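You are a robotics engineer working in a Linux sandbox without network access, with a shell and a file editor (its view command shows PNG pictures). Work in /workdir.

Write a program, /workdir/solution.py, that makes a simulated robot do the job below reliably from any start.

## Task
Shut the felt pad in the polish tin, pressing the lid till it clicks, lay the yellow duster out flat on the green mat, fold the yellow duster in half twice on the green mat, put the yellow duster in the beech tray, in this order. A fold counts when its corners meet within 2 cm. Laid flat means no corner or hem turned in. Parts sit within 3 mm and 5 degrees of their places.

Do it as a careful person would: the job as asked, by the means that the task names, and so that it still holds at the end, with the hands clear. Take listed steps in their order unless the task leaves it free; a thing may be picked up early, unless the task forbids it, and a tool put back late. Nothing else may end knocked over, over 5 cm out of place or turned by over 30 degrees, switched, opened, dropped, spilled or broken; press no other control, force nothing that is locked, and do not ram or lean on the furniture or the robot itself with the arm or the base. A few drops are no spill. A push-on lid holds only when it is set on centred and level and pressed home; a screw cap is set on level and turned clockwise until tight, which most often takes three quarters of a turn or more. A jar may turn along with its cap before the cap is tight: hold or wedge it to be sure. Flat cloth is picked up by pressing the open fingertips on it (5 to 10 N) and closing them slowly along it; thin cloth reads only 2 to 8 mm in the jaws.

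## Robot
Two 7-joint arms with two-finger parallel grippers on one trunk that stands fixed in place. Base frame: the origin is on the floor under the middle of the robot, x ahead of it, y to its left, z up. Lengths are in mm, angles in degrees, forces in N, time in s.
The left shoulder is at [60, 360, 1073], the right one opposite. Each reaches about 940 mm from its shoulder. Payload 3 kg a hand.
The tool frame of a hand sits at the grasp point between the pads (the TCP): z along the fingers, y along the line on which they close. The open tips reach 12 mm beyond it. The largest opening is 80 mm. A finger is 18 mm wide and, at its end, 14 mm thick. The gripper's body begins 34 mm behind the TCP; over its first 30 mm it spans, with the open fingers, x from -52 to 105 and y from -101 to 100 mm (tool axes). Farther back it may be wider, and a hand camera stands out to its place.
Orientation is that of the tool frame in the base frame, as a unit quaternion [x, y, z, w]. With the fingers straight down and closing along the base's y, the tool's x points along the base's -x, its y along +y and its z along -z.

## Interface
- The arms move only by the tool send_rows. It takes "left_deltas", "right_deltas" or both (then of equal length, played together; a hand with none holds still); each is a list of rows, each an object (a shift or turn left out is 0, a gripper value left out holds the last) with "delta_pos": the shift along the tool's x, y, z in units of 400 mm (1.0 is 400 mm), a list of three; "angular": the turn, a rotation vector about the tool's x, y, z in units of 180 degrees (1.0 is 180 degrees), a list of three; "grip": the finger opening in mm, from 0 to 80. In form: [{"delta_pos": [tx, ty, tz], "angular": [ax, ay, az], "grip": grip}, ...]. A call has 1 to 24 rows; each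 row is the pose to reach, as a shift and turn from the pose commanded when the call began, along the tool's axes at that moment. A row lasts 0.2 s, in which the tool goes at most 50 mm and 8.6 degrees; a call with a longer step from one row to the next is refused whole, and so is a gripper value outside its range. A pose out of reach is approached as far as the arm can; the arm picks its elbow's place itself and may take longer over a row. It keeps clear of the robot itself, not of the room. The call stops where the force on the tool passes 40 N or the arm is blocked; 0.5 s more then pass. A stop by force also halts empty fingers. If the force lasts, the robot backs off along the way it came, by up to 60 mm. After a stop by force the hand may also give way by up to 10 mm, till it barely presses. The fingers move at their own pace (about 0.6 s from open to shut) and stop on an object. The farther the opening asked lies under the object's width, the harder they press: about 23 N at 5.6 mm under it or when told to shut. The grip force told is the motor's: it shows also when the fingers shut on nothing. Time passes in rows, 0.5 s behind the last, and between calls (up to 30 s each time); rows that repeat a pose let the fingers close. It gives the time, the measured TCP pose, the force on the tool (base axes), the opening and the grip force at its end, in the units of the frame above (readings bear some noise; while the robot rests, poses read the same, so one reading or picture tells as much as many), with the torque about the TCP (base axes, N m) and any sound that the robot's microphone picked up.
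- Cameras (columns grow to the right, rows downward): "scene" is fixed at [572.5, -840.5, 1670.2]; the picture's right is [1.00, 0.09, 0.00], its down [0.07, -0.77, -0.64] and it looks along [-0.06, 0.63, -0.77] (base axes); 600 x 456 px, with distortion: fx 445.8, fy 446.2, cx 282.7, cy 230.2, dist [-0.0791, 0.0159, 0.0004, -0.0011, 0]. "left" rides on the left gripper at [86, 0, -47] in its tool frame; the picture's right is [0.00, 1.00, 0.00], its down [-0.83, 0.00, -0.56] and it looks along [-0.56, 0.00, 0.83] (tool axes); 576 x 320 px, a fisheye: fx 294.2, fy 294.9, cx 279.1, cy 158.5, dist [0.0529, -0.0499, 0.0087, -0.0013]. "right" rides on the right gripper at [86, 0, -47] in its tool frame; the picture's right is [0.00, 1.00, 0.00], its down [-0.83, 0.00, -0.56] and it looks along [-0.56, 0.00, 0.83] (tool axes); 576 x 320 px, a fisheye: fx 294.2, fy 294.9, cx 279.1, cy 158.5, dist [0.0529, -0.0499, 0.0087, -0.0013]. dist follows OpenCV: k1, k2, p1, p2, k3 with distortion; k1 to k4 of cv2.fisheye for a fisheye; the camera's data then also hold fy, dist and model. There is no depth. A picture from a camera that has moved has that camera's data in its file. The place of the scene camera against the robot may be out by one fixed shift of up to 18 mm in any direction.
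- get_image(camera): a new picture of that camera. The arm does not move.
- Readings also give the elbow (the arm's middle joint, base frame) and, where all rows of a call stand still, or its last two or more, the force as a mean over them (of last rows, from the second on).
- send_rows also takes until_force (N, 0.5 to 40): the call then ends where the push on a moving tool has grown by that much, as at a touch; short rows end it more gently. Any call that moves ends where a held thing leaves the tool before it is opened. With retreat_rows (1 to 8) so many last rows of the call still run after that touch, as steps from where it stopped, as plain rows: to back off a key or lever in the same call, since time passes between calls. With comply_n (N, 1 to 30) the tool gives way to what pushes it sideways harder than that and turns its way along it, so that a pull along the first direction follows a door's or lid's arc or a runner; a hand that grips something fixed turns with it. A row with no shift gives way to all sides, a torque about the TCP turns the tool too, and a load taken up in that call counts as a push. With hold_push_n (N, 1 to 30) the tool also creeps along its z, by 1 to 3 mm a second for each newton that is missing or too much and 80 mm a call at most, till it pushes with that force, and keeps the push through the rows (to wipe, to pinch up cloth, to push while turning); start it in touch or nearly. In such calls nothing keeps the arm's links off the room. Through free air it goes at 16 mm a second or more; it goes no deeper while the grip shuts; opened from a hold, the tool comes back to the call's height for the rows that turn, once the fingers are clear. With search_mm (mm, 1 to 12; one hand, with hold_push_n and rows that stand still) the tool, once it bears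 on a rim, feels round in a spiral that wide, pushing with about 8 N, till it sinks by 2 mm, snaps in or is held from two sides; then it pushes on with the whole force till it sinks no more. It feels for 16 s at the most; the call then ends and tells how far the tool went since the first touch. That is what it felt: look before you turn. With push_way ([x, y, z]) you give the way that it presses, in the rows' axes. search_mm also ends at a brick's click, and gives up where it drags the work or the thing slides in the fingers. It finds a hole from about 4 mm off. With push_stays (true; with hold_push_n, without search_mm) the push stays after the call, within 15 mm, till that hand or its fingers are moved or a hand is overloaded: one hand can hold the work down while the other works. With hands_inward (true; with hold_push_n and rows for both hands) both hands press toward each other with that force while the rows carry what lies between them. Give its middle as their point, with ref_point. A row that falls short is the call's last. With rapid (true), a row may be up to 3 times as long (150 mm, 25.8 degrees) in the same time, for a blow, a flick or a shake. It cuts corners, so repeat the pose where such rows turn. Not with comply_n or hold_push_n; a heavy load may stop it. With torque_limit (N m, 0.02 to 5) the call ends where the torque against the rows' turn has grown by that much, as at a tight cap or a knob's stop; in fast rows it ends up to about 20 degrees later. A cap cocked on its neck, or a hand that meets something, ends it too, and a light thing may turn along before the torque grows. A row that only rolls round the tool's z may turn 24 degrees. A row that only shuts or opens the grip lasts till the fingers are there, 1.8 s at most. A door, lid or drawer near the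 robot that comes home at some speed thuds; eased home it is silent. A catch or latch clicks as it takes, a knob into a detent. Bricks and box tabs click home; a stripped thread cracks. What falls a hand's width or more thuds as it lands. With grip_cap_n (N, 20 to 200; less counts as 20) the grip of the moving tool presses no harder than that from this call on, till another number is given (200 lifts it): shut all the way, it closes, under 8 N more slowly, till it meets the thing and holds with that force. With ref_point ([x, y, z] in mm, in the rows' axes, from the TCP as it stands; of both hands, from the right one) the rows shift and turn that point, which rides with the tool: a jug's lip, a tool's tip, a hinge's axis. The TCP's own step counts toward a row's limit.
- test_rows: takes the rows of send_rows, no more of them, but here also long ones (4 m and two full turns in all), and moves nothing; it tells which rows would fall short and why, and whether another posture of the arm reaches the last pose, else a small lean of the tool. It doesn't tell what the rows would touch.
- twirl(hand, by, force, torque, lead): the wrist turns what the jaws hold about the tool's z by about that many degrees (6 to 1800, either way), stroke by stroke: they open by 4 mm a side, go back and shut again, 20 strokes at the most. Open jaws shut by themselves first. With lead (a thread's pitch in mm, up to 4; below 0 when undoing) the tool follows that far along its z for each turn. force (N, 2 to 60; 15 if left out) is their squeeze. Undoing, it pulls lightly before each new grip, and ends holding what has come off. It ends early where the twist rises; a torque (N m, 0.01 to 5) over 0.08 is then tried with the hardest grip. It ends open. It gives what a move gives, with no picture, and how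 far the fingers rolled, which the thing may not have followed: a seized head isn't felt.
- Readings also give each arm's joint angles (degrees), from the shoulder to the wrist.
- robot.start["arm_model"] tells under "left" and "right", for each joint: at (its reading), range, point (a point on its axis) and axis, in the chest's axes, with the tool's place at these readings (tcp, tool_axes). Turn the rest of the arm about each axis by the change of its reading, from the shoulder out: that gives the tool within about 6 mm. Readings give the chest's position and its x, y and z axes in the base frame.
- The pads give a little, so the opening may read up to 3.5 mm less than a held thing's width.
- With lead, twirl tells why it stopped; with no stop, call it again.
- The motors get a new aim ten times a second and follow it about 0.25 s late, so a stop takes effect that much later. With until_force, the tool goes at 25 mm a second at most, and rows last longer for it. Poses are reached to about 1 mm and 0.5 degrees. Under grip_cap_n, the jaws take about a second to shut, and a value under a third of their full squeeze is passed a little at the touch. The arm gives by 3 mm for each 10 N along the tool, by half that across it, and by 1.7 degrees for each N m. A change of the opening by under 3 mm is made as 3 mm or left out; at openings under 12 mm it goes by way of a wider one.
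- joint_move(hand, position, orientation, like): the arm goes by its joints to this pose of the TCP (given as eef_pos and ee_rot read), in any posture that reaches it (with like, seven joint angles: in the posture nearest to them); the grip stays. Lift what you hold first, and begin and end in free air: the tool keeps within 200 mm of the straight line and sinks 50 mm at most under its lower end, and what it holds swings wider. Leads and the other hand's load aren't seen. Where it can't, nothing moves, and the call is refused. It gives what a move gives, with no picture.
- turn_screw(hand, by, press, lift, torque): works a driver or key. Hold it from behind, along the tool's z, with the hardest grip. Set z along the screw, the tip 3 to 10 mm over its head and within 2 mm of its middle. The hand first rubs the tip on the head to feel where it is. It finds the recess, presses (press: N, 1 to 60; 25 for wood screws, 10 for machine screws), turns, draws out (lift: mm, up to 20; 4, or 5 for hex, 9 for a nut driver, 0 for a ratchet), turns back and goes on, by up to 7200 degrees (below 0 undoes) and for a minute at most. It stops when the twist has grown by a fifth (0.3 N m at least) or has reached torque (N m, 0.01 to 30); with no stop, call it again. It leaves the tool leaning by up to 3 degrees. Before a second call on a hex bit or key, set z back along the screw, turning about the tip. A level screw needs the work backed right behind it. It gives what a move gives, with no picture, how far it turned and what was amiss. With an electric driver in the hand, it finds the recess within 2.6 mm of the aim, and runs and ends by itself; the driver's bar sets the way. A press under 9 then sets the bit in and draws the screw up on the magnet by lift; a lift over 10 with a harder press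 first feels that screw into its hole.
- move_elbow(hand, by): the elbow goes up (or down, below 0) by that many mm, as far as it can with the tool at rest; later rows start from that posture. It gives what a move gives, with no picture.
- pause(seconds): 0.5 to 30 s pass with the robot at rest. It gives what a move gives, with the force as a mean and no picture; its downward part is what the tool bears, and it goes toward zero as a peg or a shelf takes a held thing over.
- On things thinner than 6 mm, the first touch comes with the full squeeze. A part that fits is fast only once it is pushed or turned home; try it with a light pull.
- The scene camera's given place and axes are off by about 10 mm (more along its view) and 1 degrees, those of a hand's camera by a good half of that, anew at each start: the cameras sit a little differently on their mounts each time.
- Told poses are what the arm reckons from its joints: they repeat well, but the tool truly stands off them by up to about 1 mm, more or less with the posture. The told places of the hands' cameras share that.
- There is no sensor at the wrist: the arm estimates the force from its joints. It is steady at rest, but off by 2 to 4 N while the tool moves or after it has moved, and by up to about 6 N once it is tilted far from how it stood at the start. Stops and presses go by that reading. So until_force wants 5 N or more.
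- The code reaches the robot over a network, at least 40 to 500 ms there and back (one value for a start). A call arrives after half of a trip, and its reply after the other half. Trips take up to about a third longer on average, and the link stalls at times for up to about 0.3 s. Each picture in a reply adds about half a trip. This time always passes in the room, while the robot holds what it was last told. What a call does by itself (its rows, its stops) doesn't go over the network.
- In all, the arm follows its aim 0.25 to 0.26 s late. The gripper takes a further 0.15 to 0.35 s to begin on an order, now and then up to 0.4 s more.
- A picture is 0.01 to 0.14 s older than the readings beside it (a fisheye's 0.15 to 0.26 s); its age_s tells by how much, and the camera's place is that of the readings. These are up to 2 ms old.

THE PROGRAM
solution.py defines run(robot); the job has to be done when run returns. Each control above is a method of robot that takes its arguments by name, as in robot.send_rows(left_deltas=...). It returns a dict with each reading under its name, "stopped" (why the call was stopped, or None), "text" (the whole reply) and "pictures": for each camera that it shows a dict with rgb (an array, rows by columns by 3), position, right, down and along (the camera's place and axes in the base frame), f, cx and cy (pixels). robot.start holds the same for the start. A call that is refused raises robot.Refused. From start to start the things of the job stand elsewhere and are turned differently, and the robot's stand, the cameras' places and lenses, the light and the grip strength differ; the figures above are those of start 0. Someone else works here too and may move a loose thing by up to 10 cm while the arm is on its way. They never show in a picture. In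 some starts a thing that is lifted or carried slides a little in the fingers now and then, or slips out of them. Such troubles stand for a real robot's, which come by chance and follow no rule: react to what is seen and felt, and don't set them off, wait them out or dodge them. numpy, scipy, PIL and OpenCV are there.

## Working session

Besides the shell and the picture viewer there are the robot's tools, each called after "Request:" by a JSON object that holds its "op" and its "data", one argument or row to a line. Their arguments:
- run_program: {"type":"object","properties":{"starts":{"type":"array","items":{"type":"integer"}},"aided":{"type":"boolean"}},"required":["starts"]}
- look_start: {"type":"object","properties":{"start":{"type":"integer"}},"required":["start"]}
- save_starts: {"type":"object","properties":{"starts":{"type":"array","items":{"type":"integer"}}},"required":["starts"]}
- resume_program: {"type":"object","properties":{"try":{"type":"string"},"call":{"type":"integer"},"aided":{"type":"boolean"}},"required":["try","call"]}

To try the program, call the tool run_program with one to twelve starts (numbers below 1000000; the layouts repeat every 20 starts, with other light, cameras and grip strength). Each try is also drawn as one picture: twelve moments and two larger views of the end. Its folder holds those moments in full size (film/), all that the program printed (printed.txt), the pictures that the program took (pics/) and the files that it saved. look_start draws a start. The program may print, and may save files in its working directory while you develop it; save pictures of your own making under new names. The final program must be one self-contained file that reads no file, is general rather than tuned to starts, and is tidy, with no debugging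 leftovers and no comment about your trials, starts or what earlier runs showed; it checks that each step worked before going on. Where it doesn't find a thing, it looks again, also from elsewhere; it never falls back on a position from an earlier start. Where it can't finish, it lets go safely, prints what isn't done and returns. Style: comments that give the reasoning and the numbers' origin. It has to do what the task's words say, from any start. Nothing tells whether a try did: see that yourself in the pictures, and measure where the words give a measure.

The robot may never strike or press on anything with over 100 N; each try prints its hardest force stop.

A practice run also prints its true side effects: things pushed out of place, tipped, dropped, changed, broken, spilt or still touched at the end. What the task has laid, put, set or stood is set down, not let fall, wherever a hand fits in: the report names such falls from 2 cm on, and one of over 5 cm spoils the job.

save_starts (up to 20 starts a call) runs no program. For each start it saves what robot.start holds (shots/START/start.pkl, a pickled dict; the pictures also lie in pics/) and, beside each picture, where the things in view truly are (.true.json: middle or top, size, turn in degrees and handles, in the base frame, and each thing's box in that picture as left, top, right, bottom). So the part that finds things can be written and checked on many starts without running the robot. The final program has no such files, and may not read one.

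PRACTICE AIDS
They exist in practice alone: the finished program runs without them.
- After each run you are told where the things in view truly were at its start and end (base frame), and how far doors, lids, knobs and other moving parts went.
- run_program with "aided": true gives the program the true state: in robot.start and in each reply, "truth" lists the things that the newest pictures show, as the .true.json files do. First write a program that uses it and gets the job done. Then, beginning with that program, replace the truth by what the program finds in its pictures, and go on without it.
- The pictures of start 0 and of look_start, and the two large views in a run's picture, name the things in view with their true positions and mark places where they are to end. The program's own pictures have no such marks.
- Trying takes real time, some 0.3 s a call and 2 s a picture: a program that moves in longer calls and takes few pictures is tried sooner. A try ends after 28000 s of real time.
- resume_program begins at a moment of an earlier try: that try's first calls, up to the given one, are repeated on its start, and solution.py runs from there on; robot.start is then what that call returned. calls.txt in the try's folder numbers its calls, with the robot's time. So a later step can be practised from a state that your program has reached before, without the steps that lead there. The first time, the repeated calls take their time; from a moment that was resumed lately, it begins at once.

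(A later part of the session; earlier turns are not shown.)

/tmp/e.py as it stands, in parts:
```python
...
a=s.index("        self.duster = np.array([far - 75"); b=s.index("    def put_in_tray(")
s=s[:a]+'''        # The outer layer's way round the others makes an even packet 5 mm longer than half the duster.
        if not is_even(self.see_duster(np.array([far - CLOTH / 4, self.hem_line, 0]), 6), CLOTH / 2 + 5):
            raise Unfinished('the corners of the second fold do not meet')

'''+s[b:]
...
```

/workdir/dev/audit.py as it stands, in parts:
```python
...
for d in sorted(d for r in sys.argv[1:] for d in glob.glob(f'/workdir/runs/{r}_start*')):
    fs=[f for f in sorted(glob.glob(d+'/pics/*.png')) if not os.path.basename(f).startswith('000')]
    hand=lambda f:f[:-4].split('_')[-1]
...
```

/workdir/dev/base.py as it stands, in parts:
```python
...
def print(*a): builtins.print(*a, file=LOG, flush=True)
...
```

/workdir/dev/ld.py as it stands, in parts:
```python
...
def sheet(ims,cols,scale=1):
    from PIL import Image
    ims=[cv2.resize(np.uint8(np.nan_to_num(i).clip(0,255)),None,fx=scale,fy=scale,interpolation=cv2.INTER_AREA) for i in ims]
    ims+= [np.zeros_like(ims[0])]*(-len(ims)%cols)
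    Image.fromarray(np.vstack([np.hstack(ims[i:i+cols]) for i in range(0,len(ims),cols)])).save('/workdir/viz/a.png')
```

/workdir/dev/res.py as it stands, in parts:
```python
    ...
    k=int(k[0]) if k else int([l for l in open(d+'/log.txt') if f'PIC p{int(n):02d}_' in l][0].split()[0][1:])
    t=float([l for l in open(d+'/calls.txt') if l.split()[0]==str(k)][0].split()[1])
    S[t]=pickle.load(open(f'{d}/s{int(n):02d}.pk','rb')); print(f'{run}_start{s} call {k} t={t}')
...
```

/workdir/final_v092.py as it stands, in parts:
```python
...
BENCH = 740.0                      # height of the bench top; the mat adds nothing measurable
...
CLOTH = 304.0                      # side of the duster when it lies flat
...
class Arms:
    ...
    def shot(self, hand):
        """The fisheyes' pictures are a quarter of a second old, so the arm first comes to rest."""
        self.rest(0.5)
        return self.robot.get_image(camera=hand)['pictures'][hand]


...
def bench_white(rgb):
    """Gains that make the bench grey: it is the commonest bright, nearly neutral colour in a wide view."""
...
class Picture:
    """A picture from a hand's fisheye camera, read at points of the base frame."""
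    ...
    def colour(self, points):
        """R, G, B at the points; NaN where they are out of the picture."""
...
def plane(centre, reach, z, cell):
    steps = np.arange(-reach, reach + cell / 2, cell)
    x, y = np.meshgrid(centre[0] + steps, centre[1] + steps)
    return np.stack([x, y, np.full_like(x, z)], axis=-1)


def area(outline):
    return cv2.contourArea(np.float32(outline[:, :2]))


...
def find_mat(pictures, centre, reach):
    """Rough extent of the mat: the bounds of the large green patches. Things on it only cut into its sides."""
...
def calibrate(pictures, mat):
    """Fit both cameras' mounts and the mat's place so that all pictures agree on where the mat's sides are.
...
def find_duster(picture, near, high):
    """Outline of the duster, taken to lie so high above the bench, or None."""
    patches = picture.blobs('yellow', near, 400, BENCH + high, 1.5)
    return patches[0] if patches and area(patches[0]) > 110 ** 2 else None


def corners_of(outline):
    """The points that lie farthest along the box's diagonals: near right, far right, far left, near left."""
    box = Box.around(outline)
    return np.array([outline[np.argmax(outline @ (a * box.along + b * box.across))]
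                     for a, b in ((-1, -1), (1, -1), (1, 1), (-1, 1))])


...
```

Request:
{"op": "run_program", "data": {
  "starts": [336,340,342,343,344,345,346,347,348,349,350,351],
  "aided": false
}}

```text
start 336: the program ran to its end; ended at 507 s after 331 calls; force stops 0; side effects: none; picture: runs/092_start336/film.png
truly, at the start (base frame, mm): polish tin middle [648.0, -215.0, 760.0], turned -13.0 degrees; felt pad middle [780.0, -264.0, 749.0], turned -86.0 degrees; red tin lid middle [673.0, -340.0, 748.0], turned -44.0 degrees; yellow duster middle [518.0, 285.0, 759.0], its own corners [[402.0, 223.0, 741.0], [348.0, 291.0, 741.0], [641.0, 346.0, 773.0], [689.0, 275.0, 761.0]], 37% lying open; green mat top [538.0, 0.0, 740.0], turned -90.0 degrees; beech tray top [455.0, -246.0, 746.0], turned -99.0 degrees; beech tray middle [455.0, -246.0, 753.0], turned -99.0 degrees; polished walnut board middle [659.0, 307.0, 750.0], turned -94.0 degrees; raised ash panel middle [633.0, 485.0, 808.0], turned -90.0 degrees; raised ash panel middle [563.0, 485.0, 808.0], turned -90.0 degrees; oak end rail middle [418.0, 460.0, 750.0], turned -91.0 degrees
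truly, at the end (base frame, mm): polish tin middle [651.0, -217.0, 760.0], turned -10.0 degrees; red tin lid middle [651.0, -217.0, 778.0], turned -38.0 degrees; yellow duster middle [457.0, -248.0, 751.0], its own corners [[373.0, -308.0, 751.0], [368.0, -305.0, 750.0], [368.0, -305.0, 749.0], [372.0, -304.0, 747.0]], 27% lying open; green mat top [538.0, 0.0, 740.0], turned -90.0 degrees; beech tray top [456.0, -247.0, 746.0], turned -99.0 degrees; raised ash panel middle [563.0, 485.0, 808.0], turned -90.0 degrees; polished walnut board middle [659.0, 307.0, 750.0], turned -94.0 degrees; oak end rail middle [418.0, 460.0, 750.0], turned -91.0 degrees; raised ash panel middle [633.0, 485.0, 808.0], turned -90.0 degrees; beech tray middle [456.0, -247.0, 753.0], turned -99.0 degrees; oak double grooved rail middle [418.0, 530.0, 750.0], turned -88.0 degrees; oak end rail middle [418.0, 600.0, 750.0], turned -85.0 degrees
Done.

start 340: the program ran to its end; ended at 485 s after 327 calls; force stops 0; side effects: none; picture: runs/092_start340/film.png
truly, at the start (base frame, mm): polish tin middle [829.0, -361.0, 760.0], turned -110.0 degrees; felt pad middle [713.0, -320.0, 749.0], turned -162.0 degrees; red tin lid middle [707.0, -504.0, 748.0], turned 170.0 degrees; yellow duster middle [519.0, 266.0, 761.0], its own corners [[399.0, 205.0, 761.0], [348.0, 266.0, 761.0], [641.0, 329.0, 749.0], [691.0, 262.0, 761.0]], 37% lying open; green mat top [538.0, -50.0, 740.0], turned -90.0 degrees; beech tray top [441.0, -396.0, 746.0], turned -89.0 degrees; beech tray middle [441.0, -396.0, 753.0], turned -89.0 degrees; polished walnut board middle [527.0, 191.0, 750.0], turned -87.0 degrees
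truly, at the end (base frame, mm): polish tin middle [831.0, -360.0, 760.0], turned -108.0 degrees; red tin lid middle [831.0, -360.0, 778.0], turned 174.0 degrees; yellow duster middle [443.0, -396.0, 751.0], its own corners [[368.0, -466.0, 752.0], [362.0, -463.0, 751.0], [364.0, -467.0, 749.0], [368.0, -464.0, 747.0]], 28% lying open; green mat top [538.0, -50.0, 740.0], turned -90.0 degrees; beech tray top [441.0, -396.0, 746.0], turned -89.0 degrees; polished walnut board middle [527.0, 191.0, 750.0], turned -87.0 degrees; raised ash panel middle [563.0, 435.0, 808.0], turned -90.0 degrees; oak end rail middle [418.0, 410.0, 750.0], turned -91.0 degrees; raised ash panel middle [633.0, 435.0, 808.0], turned -90.0 degrees; beech tray middle [441.0, -396.0, 753.0], turned -89.0 degrees; oak double grooved rail middle [418.0, 480.0, 750.0], turned -88.0 degrees
Done.

start 342: the program ran to its end; ended at 589 s after 335 calls; force stops 0; side effects: none; picture: runs/092_start342/film.png
truly, at the start (base frame, mm): polish tin middle [648.0, -237.0, 760.0], turned -177.0 degrees; felt pad middle [789.0, -361.0, 749.0], turned 129.0 degrees; red tin lid middle [789.0, -214.0, 748.0], turned 75.0 degrees; yellow duster middle [517.0, 312.0, 758.0], its own corners [[400.0, 253.0, 743.0], [348.0, 319.0, 741.0], [640.0, 371.0, 746.0], [684.0, 299.0, 744.0]], 36% lying open; green mat top [538.0, 0.0, 740.0], turned -90.0 degrees; beech tray top [462.0, -288.0, 746.0], turned -80.0 degrees; beech tray middle [462.0, -288.0, 753.0], turned -80.0 degrees; polished walnut board middle [607.0, 222.0, 750.0], turned -108.0 degrees; raised ash panel middle [563.0, 485.0, 808.0], turned -90.0 degrees; raised ash panel middle [633.0, 485.0, 808.0], turned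 -90.0 degrees; oak end rail middle [418.0, 460.0, 750.0], turned -91.0 degrees
truly, at the end (base frame, mm): polish tin middle [649.0, -238.0, 760.0], turned -177.0 degrees; red tin lid middle [649.0, -238.0, 778.0], turned 75.0 degrees; yellow duster middle [466.0, -287.0, 751.0], its own corners [[406.0, -372.0, 752.0], [401.0, -370.0, 750.0], [405.0, -371.0, 749.0], [405.0, -368.0, 747.0]], 27% lying open; green mat top [538.0, 0.0, 740.0], turned -90.0 degrees; beech tray top [464.0, -288.0, 746.0], turned -80.0 degrees; polished walnut board middle [608.0, 256.0, 750.0], turned -100.0 degrees; raised ash panel middle [563.0, 485.0, 808.0], turned -90.0 degrees; oak end rail middle [418.0, 460.0, 750.0], turned -91.0 degrees; raised ash panel middle [633.0, 485.0, 808.0], turned -90.0 degrees; beech tray middle [464.0, -288.0, 753.0], turned -80.0 degrees; oak double grooved rail middle [418.0, 530.0, 750.0], turned -88.0 degrees
Done.

start 343: the program ran to its end; ended at 556 s after 335 calls; force stops 0; side effects: none; picture: runs/092_start343/film.png
truly, at the start (base frame, mm): polish tin middle [797.0, -227.0, 760.0], turned -96.0 degrees; felt pad middle [684.0, -434.0, 749.0], turned 109.0 degrees; red tin lid middle [732.0, -544.0, 748.0], turned -136.0 degrees; yellow duster middle [570.0, 139.0, 765.0], its own corners [[476.0, 42.0, 761.0], [407.0, 86.0, 761.0], [665.0, 239.0, 774.0], [735.0, 188.0, 761.0]], 38% lying open; green mat top [538.0, -100.0, 740.0], turned -90.0 degrees; beech tray top [509.0, -421.0, 746.0], turned -93.0 degrees; polished walnut board middle [570.0, 139.0, 750.0], turned -69.0 degrees; raised ash panel middle [563.0, 385.0, 808.0], turned -90.0 degrees; raised ash panel middle [633.0, 385.0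, 808.0], turned -90.0 degrees; oak end rail middle [418.0, 360.0, 750.0], turned -91.0 degrees; beech tray middle [509.0, -421.0, 753.0], turned -93.0 degrees
truly, at the end (base frame, mm): polish tin middle [799.0, -225.0, 760.0], turned -96.0 degrees; red tin lid middle [799.0, -225.0, 778.0], turned -141.0 degrees; yellow duster middle [508.0, -424.0, 751.0], its own corners [[429.0, -488.0, 752.0], [426.0, -487.0, 750.0], [426.0, -490.0, 749.0], [428.0, -487.0, 747.0]], 27% lying open; green mat top [538.0, -100.0, 740.0], turned -90.0 degrees; beech tray top [509.0, -421.0, 746.0], turned -93.0 degrees; polished walnut board middle [569.0, 165.0, 750.0], turned -76.0 degrees; raised ash panel middle [563.0, 385.0, 808.0], turned -90.0 degrees; oak end rail middle [418.0, 360.0, 750.0], turned -91.0 degrees; raised ash panel middle [633.0, 385.0, 808.0], turned -90.0 degrees; beech tray middle [509.0, -421.0, 753.0], turned -93.0 degrees; oak double grooved rail middle [418.0, 430.0, 750.0], turned -88.0 degrees
Done.

start 344: the program ran to its end; ended at 542 s after 344 calls; force stops 0; side effects: none; picture: runs/092_start344/film.png
truly, at the start (base frame, mm): polish tin middle [816.0, -485.0, 760.0], turned -64.0 degrees; felt pad middle [892.0, -272.0, 749.0], turned 143.0 degrees; red tin lid middle [689.0, -585.0, 748.0], turned 69.0 degrees; yellow duster middle [569.0, 218.0, 755.0], its own corners [[449.0, 163.0, 741.0], [399.0, 227.0, 741.0], [692.0, 274.0, 743.0], [737.0, 204.0, 753.0]], 38% lying open; green mat top [588.0, -100.0, 740.0], turned -90.0 degrees; beech tray top [566.0, -324.0, 746.0], turned -69.0 degrees; polished walnut board middle [705.0, 117.0, 750.0], turned -109.0 degrees; beech tray middle [566.0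, -324.0, 753.0], turned -69.0 degrees; raised ash panel middle [613.0, 385.0, 808.0], turned -90.0 degrees; raised ash panel middle [683.0, 385.0, 808.0], turned -90.0 degrees; oak end rail middle [468.0, 360.0, 750.0], turned -91.0 degrees; oak double grooved rail middle [468.0, 430.0, 750.0], turned -88.0 degrees
truly, at the end (base frame, mm): polish tin middle [818.0, -488.0, 760.0], turned -64.0 degrees; red tin lid middle [818.0, -488.0, 778.0], turned 70.0 degrees; yellow duster middle [570.0, -328.0, 751.0], its own corners [[526.0, -420.0, 751.0], [521.0, -419.0, 750.0], [521.0, -420.0, 749.0], [522.0, -418.0, 747.0]], 27% lying open; green mat top [588.0, -100.0, 740.0], turned -90.0 degrees; beech tray top [566.0, -325.0, 746.0], turned -69.0 degrees; raised ash panel middle [613.0, 385.0, 808.0], turned -90.0 degrees; oak end rail middle [468.0, 360.0, 750.0], turned -91.0 degrees; polished walnut board middle [708.0, 154.0, 750.0], turned -100.0 degrees; raised ash panel middle [683.0, 385.0, 808.0], turned -90.0 degrees; oak double grooved rail middle [468.0, 430.0, 750.0], turned -88.0 degrees; beech tray middle [566.0, -325.0, 753.0], turned -69.0 degrees; oak end rail middle [468.0, 500.0, 750.0], turned -85.0 degrees
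Done.

start 345: the program ran to its end; ended at 552 s after 336 calls; force stops 0; side effects: none; picture: runs/092_start345/film.png
truly, at the start (base frame, mm): polish tin middle [670.0, -219.0, 760.0], turned 33.0 degrees; felt pad middle [609.0, -334.0, 749.0], turned -135.0 degrees; red tin lid middle [762.0, -253.0, 748.0], turned 176.0 degrees; yellow duster middle [522.0, 335.0, 763.0], its own corners [[397.0, 284.0, 761.0], [358.0, 348.0, 741.0], [649.0, 390.0, 774.0], [693.0, 316.0, 761.0]], 37% lying open; green mat top [538.0, 50.0, 740.0], turned -90.0 degrees; beech tray top [443.0, -268.0, 746.0], turned -88.0 degrees; polished walnut board middle [588.0, 302.0, 750.0], turned -75.0 degrees; beech tray middle [443.0, -268.0, 753.0], turned -88.0 degrees; raised ash panel middle [563.0, 535.0, 808.0], turned -90.0 degrees; raised ash panel middle [633.0, 535.0, 808.0], turned -90.0 degrees; oak end rail middle [418.0, 510.0, 750.0], turned -91.0 degrees
truly, at the end (base frame, mm): polish tin middle [670.0, -219.0, 760.0], turned 33.0 degrees; red tin lid middle [670.0, -219.0, 778.0], turned -180.0 degrees; yellow duster middle [445.0, -266.0, 751.0], its own corners [[372.0, -337.0, 752.0], [368.0, -337.0, 750.0], [367.0, -339.0, 748.0], [368.0, -333.0, 747.0]], 27% lying open; green mat top [538.0, 50.0, 740.0], turned -90.0 degrees; beech tray top [442.0, -269.0, 746.0], turned -88.0 degrees; polished walnut board middle [588.0, 313.0, 750.0], turned -78.0 degrees; raised ash panel middle [563.0, 535.0, 808.0], turned -90.0 degrees; beech tray middle [442.0, -269.0, 753.0], turned -88.0 degrees; oak end rail middle [418.0, 510.0, 750.0], turned -91.0 degrees; raised ash panel middle [633.0, 535.0, 808.0], turned -90.0 degrees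; oak double grooved rail middle [418.0, 580.0, 750.0], turned -88.0 degrees
Done.

start 346: the program ran to its end; ended at 350 s after 229 calls; force stops 0; side effects: none; picture: runs/092_start346/film.png
truly, at the start (base frame, mm): polish tin middle [787.0, -346.0, 760.0], turned 105.0 degrees; felt pad middle [702.0, -526.0, 749.0], turned -6.0 degrees; red tin lid middle [543.0, -532.0, 748.0], turned 169.0 degrees; yellow duster middle [516.0, 184.0, 765.0], its own corners [[393.0, 129.0, 761.0], [346.0, 195.0, 761.0], [642.0, 242.0, 773.0], [688.0, 169.0, 761.0]], 37% lying open; green mat top [538.0, -100.0, 740.0], turned -90.0 degrees; beech tray top [520.0, -327.0, 746.0], turned -94.0 degrees; beech tray middle [520.0, -327.0, 753.0], turned -94.0 degrees; polished walnut board middle [509.0, 154.0, 750.0], turned -97.0 degrees; raised ash panel middle [563.0, 385.0, 808.0], turned -90.0 degrees; raised ash panel middle [633.0, 385.0, 808.0], turned -90.0 degrees; oak end rail middle [418.0, 360.0, 750.0], turned -91.0 degrees
truly, at the end (base frame, mm): polish tin middle [789.0, -347.0, 760.0], turned 105.0 degrees; red tin lid middle [789.0, -347.0, 778.0], turned 169.0 degrees; yellow duster middle [523.0, -100.0, 746.0], its own corners [[595.0, 48.0, 741.0], [598.0, 40.0, 743.0], [590.0, -211.0, 743.0], [592.0, -213.0, 741.0]], 41% lying open; green mat top [538.0, -100.0, 740.0], turned -90.0 degrees; beech tray top [520.0, -327.0, 746.0], turned -94.0 degrees; raised ash panel middle [563.0, 385.0, 808.0], turned -90.0 degrees; raised ash panel middle [633.0, 385.0, 808.0], turned -90.0 degrees; oak end rail middle [418.0, 360.0, 750.0], turned -91.0 degrees; polished walnut board middle [509.0, 154.0, 750.0], turned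 -97.0 degrees; oak double grooved rail middle [418.0, 430.0, 750.0], turned -88.0 degrees; oak end rail middle [418.0, 500.0, 750.0], turned -85.0 degrees; beech tray middle [520.0, -327.0, 753.0], turned -94.0 degrees
Stopped: the corners of the first fold do not meet. Not done: fold it once, fold it again, put it in the tray, put back what was moved aside.

start 347: the program ran to its end; ended at 485 s after 320 calls; force stops 0; side effects: none; picture: runs/092_start347/film.png
truly, at the start (base frame, mm): polish tin middle [642.0, -272.0, 760.0], turned -67.0 degrees; felt pad middle [783.0, -170.0, 749.0], turned 77.0 degrees; red tin lid middle [829.0, -428.0, 748.0], turned -153.0 degrees; yellow duster middle [524.0, 241.0, 765.0], its own corners [[401.0, 184.0, 761.0], [354.0, 247.0, 759.0], [649.0, 301.0, 774.0], [696.0, 228.0, 761.0]], 37% lying open; green mat top [538.0, -50.0, 740.0], turned -90.0 degrees; beech tray top [449.0, -333.0, 746.0], turned -82.0 degrees; polished walnut board middle [555.0, 231.0, 750.0], turned -93.0 degrees; raised ash panel middle [563.0, 435.0, 808.0], turned -90.0 degrees; raised ash panel middle [633.0, 435.0, 808.0], turned -90.0 degrees; oak end rail middle [418.0, 410.0, 750.0], turned -91.0 degrees
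truly, at the end (base frame, mm): polish tin middle [643.0, -271.0, 760.0], turned -66.0 degrees; red tin lid middle [643.0, -271.0, 778.0], turned -147.0 degrees; yellow duster middle [449.0, -334.0, 751.0], its own corners [[390.0, -424.0, 751.0], [387.0, -422.0, 750.0], [392.0, -417.0, 749.0], [394.0, -414.0, 747.0]], 27% lying open; green mat top [538.0, -50.0, 740.0], turned -90.0 degrees; beech tray top [449.0, -333.0, 746.0], turned -82.0 degrees; polished walnut board middle [555.0, 231.0, 750.0], turned -93.0 degrees; raised ash panel middle [563.0, 435.0, 808.0], turned -90.0 degrees; oak end rail middle [418.0, 410.0, 750.0], turned -91.0 degrees; raised ash panel middle [633.0, 435.0, 808.0], turned -90.0 degrees; beech tray middle [449.0, -333.0, 753.0], turned -82.0 degrees; oak double grooved rail middle [418.0, 480.0, 750.0], turned -88.0 degrees; oak end rail middle [418.0, 550.0, 750.0], turned -85.0 degrees
Done.

start 348: the program ran to its end; ended at 535 s after 336 calls; force stops 0; side effects: none; picture: runs/092_start348/film.png
truly, at the start (base frame, mm): polish tin middle [658.0, -255.0, 760.0], turned 92.0 degrees; felt pad middle [835.0, -171.0, 749.0], turned -136.0 degrees; red tin lid middle [684.0, -372.0, 748.0], turned 119.0 degrees; yellow duster middle [527.0, 341.0, 765.0], its own corners [[409.0, 275.0, 761.0], [357.0, 336.0, 760.0], [647.0, 410.0, 774.0], [700.0, 341.0, 761.0]], 37% lying open; green mat top [538.0, 50.0, 740.0], turned -90.0 degrees; beech tray top [474.0, -224.0, 746.0], turned -101.0 degrees; beech tray middle [474.0, -224.0, 753.0], turned -101.0 degrees; polished walnut board middle [559.0, 340.0, 750.0], turned -97.0 degrees; raised ash panel middle [633.0, 535.0, 808.0], turned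 -90.0 degrees; raised ash panel middle [563.0, 535.0, 808.0], turned -90.0 degrees; oak end rail middle [418.0, 510.0, 750.0], turned -91.0 degrees
truly, at the end (base frame, mm): polish tin middle [660.0, -255.0, 760.0], turned 94.0 degrees; red tin lid middle [660.0, -255.0, 778.0], turned 114.0 degrees; yellow duster middle [476.0, -225.0, 751.0], its own corners [[386.0, -277.0, 751.0], [382.0, -276.0, 749.0], [385.0, -278.0, 748.0], [389.0, -270.0, 747.0]], 27% lying open; green mat top [538.0, 50.0, 740.0], turned -90.0 degrees; beech tray top [474.0, -224.0, 746.0], turned -101.0 degrees; polished walnut board middle [559.0, 340.0, 750.0], turned -97.0 degrees; raised ash panel middle [563.0, 535.0, 808.0], turned -90.0 degrees; oak end rail middle [418.0, 510.0, 750.0], turned -91.0 degrees; raised ash panel middle [633.0, 535.0, 808.0], turned -90.0 degrees; beech tray middle [474.0, -224.0, 753.0], turned -101.0 degrees; oak double grooved rail middle [418.0, 580.0, 750.0], turned -88.0 degrees
Done.

start 349: the program ran to its end; ended at 640 s after 337 calls; force stops 0; side effects: none; picture: runs/092_start349/film.png
truly, at the start (base frame, mm): polish tin middle [825.0, -203.0, 760.0], turned 124.0 degrees; felt pad middle [877.0, -328.0, 749.0], turned 42.0 degrees; red tin lid middle [808.0, -505.0, 748.0], turned -78.0 degrees; yellow duster middle [567.0, 180.0, 759.0], its own corners [[451.0, 121.0, 741.0], [397.0, 184.0, 741.0], [690.0, 242.0, 772.0], [739.0, 171.0, 761.0]], 37% lying open; green mat top [588.0, -100.0, 740.0], turned -90.0 degrees; beech tray top [521.0, -360.0, 746.0], turned -72.0 degrees; beech tray middle [521.0, -360.0, 753.0], turned -72.0 degrees; polished walnut board middle [701.0, 149.0,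 750.0], turned -95.0 degrees; oak end rail middle [468.0, 360.0, 750.0], turned -91.0 degrees; raised ash panel middle [613.0, 385.0, 808.0], turned -90.0 degrees; raised ash panel middle [683.0, 385.0, 808.0], turned -90.0 degrees
truly, at the end (base frame, mm): polish tin middle [826.0, -202.0, 760.0], turned 124.0 degrees; red tin lid middle [826.0, -202.0, 778.0], turned -75.0 degrees; yellow duster middle [522.0, -361.0, 751.0], its own corners [[466.0, -448.0, 752.0], [461.0, -444.0, 751.0], [465.0, -452.0, 749.0], [469.0, -450.0, 747.0]], 27% lying open; green mat top [588.0, -100.0, 740.0], turned -90.0 degrees; beech tray top [521.0, -360.0, 746.0], turned -72.0 degrees; polished walnut board middle [701.0, 149.0, 750.0], turned -95.0 degrees; oak end rail middle [468.0, 360.0, 750.0], turned -91.0 degrees; raised ash panel middle [613.0, 385.0, 808.0], turned -90.0 degrees; beech tray middle [521.0, -360.0, 753.0], turned -72.0 degrees; raised ash panel middle [683.0, 385.0, 808.0], turned -90.0 degrees; oak double grooved rail middle [468.0, 430.0, 750.0], turned -88.0 degrees
Done.

start 350: the program ran to its end; ended at 537 s after 330 calls; force stops 0; side effects: none; picture: runs/092_start350/film.png
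truly, at the start (base frame, mm): polish tin middle [582.0, -373.0, 760.0], turned -51.0 degrees; felt pad middle [704.0, -296.0, 749.0], turned -123.0 degrees; red tin lid middle [755.0, -384.0, 748.0], turned 90.0 degrees; yellow duster middle [467.0, 292.0, 764.0], its own corners [[344.0, 233.0, 761.0], [297.0, 298.0, 759.0], [591.0, 354.0, 770.0], [639.0, 281.0, 761.0]], 37% lying open; green mat top [488.0, 0.0, 740.0], turned -90.0 degrees; beech tray top [407.0, -306.0, 746.0], turned -89.0 degrees; polished walnut board middle [490.0, 244.0, 750.0], turned -93.0 degrees; beech tray middle [407.0, -306.0, 753.0], turned -89.0 degrees; raised ash panel middle [513.0, 485.0, 808.0], turned -90.0 degrees; raised ash panel middle [583.0, 485.0, 808.0], turned -90.0 degrees; oak end rail middle [368.0, 460.0, 750.0], turned -91.0 degrees
truly, at the end (base frame, mm): polish tin middle [582.0, -372.0, 760.0], turned -51.0 degrees; red tin lid middle [582.0, -372.0, 778.0], turned 90.0 degrees; yellow duster middle [400.0, -310.0, 751.0], its own corners [[324.0, -379.0, 751.0], [321.0, -377.0, 750.0], [318.0, -376.0, 749.0], [321.0, -376.0, 747.0]], 27% lying open; green mat top [488.0, 0.0, 740.0], turned -90.0 degrees; beech tray top [406.0, -305.0, 746.0], turned -89.0 degrees; polished walnut board middle [490.0, 244.0, 750.0], turned -93.0 degrees; raised ash panel middle [513.0, 485.0, 808.0], turned -90.0 degrees; beech tray middle [406.0, -305.0, 753.0], turned -89.0 degrees; raised ash panel middle [583.0, 485.0, 808.0], turned -90.0 degrees; oak end rail middle [368.0, 460.0, 750.0], turned -91.0 degrees; oak double grooved rail middle [368.0, 530.0, 750.0], turned -88.0 degrees
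Done.

start 351: the program ran to its end; ended at 471 s after 307 calls; force stops 0; side effects: none; picture: runs/092_start351/film.png
truly, at the start (base frame, mm): polish tin middle [725.0, -277.0, 760.0], turned 112.0 degrees; felt pad middle [642.0, -276.0, 749.0], turned 106.0 degrees; red tin lid middle [711.0, -372.0, 748.0], turned -146.0 degrees; yellow duster middle [521.0, 235.0, 763.0], its own corners [[398.0, 184.0, 753.0], [355.0, 249.0, 741.0], [648.0, 290.0, 773.0], [692.0, 214.0, 761.0]], 37% lying open; green mat top [538.0, -50.0, 740.0], turned -90.0 degrees; beech tray top [448.0, -391.0, 746.0], turned -90.0 degrees; polished walnut board middle [598.0, 223.0, 750.0], turned -93.0 degrees; raised ash panel middle [563.0, 435.0, 808.0], turned -90.0 degrees; raised ash panel middle [633.0, 435.0, 808.0], turned -90.0 degrees; beech tray middle [448.0, -391.0, 753.0], turned -90.0 degrees; oak end rail middle [418.0, 410.0, 750.0], turned -91.0 degrees
truly, at the end (base frame, mm): polish tin middle [726.0, -276.0, 760.0], turned 112.0 degrees; red tin lid middle [726.0, -276.0, 778.0], turned -147.0 degrees; yellow duster middle [451.0, -390.0, 751.0], its own corners [[376.0, -458.0, 752.0], [371.0, -458.0, 750.0], [374.0, -461.0, 749.0], [377.0, -458.0, 747.0]], 27% lying open; green mat top [538.0, -50.0, 740.0], turned -90.0 degrees; beech tray top [448.0, -391.0, 746.0], turned -90.0 degrees; polished walnut board middle [598.0, 223.0, 750.0], turned -93.0 degrees; raised ash panel middle [563.0, 435.0, 808.0], turned -90.0 degrees; oak end rail middle [418.0, 410.0, 750.0], turned -91.0 degrees; raised ash panel middle [633.0, 435.0, 808.0], turned -90.0 degrees; beech tray middle [448.0, -391.0, 753.0], turned -90.0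 degrees; oak double grooved rail middle [418.0, 480.0, 750.0], turned -88.0 degrees
Done.
```

```bash
cd /workdir; cat > dev/see.py <<'E'
"""python dev/see.py RUN START first [count]: rectified overhead pictures of an unaided try, from picture index `first` (negative counts from the end)"""
import sys,glob,json,os,cv2,numpy as np
from PIL import Image
exec(open('/workdir/final_v092.py').read())
def load(f):
    j=json.load(open(f[:-4]+'.json')); j['rgb']=np.array(Image.open(f).convert('RGB')); return j
d=f'/workdir/runs/{sys.argv[1]}_start{sys.argv[2]}'
fs=[f for f in sorted(glob.glob(d+'/pics/*.png')) if not os.path.basename(f).startswith('000')]
calls=[l.split()[:2] for l in open(d+'/calls.txt') if 'get_image' in l]
hand=lambda f:f[:-4].split('_')[-1]
white={hand(f):bench_white(load(f)['rgb']) for f in fs[:2]}
pics=[(hand(f),Picture(load(f),white[hand(f)],np.zeros(6))) for f in fs[:12]]
mount,mat,miss=calibrate(pics,find_mat([p for _,p in pics[:2]],550*X,450))
tiles=[]; a=int(sys.argv[3])%len(fs); n=int(sys.argv[4]) if len(sys.argv)>4 else 8
for k in range(a,min(len(fs),a+n)):
    f=fs[k]; p=Picture(load(f),white[hand(f)],mount[hand(f)])
    t=np.uint8(np.clip(np.nan_to_num(p.colour(plane(mat.centre,250,BENCH+3,500/329)[:330,:330]))*1.2,0,255)).copy()
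    cv2.putText(t,f'{k} call {calls[k][0]}',(2,14),0,0.5,(255,0,0),1); tiles.append(t)
    o=find_duster(p,mat.centre,3)
    print(k,calls[k],None if o is None else (np.int_(corners_of(o)[:,:2]).tolist(),round(area(o)/CLOTH**2,2)))
while len(tiles)%4: tiles.append(tiles[0]*0)
Image.fromarray(np.vstack([np.hstack(tiles[k:k+4]) for k in range(0,len(tiles),4)])).save('/workdir/viz/a.png')
E
python dev/see.py 092 346 -8 6; sed -n 195,218p runs/092_start346/calls.txt | sed 's/ s send_rows//; s/ s / /' | tr '\n' ';'
```

```text
32 ['153', '208.3'] ([[318, -259], [426, -294], [472, 4], [369, 44]], 0.38)
33 ['167', '240.7'] ([[408, -277], [682, -285], [678, 28], [418, 17]], 0.89)
34 ['178', '260.5'] ([[396, -249], [693, -283], [718, 16], [448, 29]], 0.91)
35 ['189', '280.9'] ([[394, -274], [694, -279], [679, 23], [384, 23]], 0.96)
36 ['201', '298.9'] ([[388, -280], [691, -285], [691, 25], [390, 20]], 0.99)
37 ['215', '327.7'] ([[448, -288], [585, -294], [594, 20], [448, 22]], 0.5)
195 290.5;196 291.7;197 294.2;198 295.2;199 297.6;200 298.8 pause;201 298.9 get_image;202 301.9;203 302.7;204 304.9;205 307.7;206 309.5;207 313.9;208 317.8;209 319.8;210 320.8;211 323.1;212 324.3;213 326.4;214 327.5 pause;215 327.7 get_image;216 329.0;217 332.8;218 333.9 pause;
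```

View /workdir/viz/a.png

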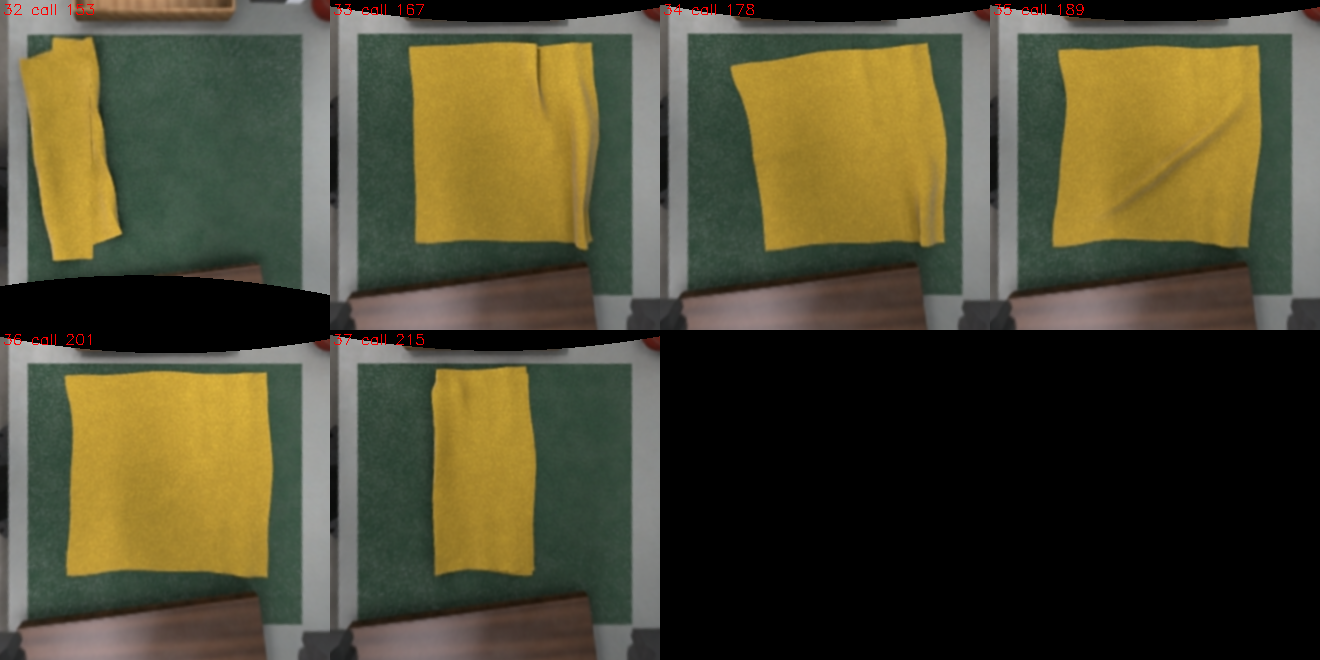

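```bash
cd /workdir && grep -n "is_even" fin/*.py && wc -l fin/*.py && python dev/see.py 092 346 -8 6
```

```text
fin/d_job.py:64:def is_even(outline, half):
fin/d_job.py:710:        if not is_even(self.see_duster(self.lane, 4), CLOTH / 2 + 1):
fin/d_job.py:730:        if not is_even(self.see_duster(np.array([far - CLOTH / 4, self.hem_line, 0]), 6), CLOTH / 2 + 5):
  110 fin/a_head.py
  153 fin/b_robot.py
  314 fin/c_vision.py
  790 fin/d_job.py
 1367 total
32 ['153', '208.3'] ([[318, -259], [426, -294], [472, 4], [369, 44]], 0.38)
33 ['167', '240.7'] ([[408, -277], [682, -285], [678, 28], [418, 17]], 0.89)
34 ['178', '260.5'] ([[396, -249], [693, -283], [718, 16], [448, 29]], 0.91)
35 ['189', '280.9'] ([[394, -274], [694, -279], [679, 23], [384, 23]], 0.96)
36 ['201', '298.9'] ([[388, -280], [691, -285], [691, 25], [390, 20]], 0.99)
37 ['215', '327.7'] ([[448, -288], [585, -294], [594, 20], [448, 22]], 0.5)
```

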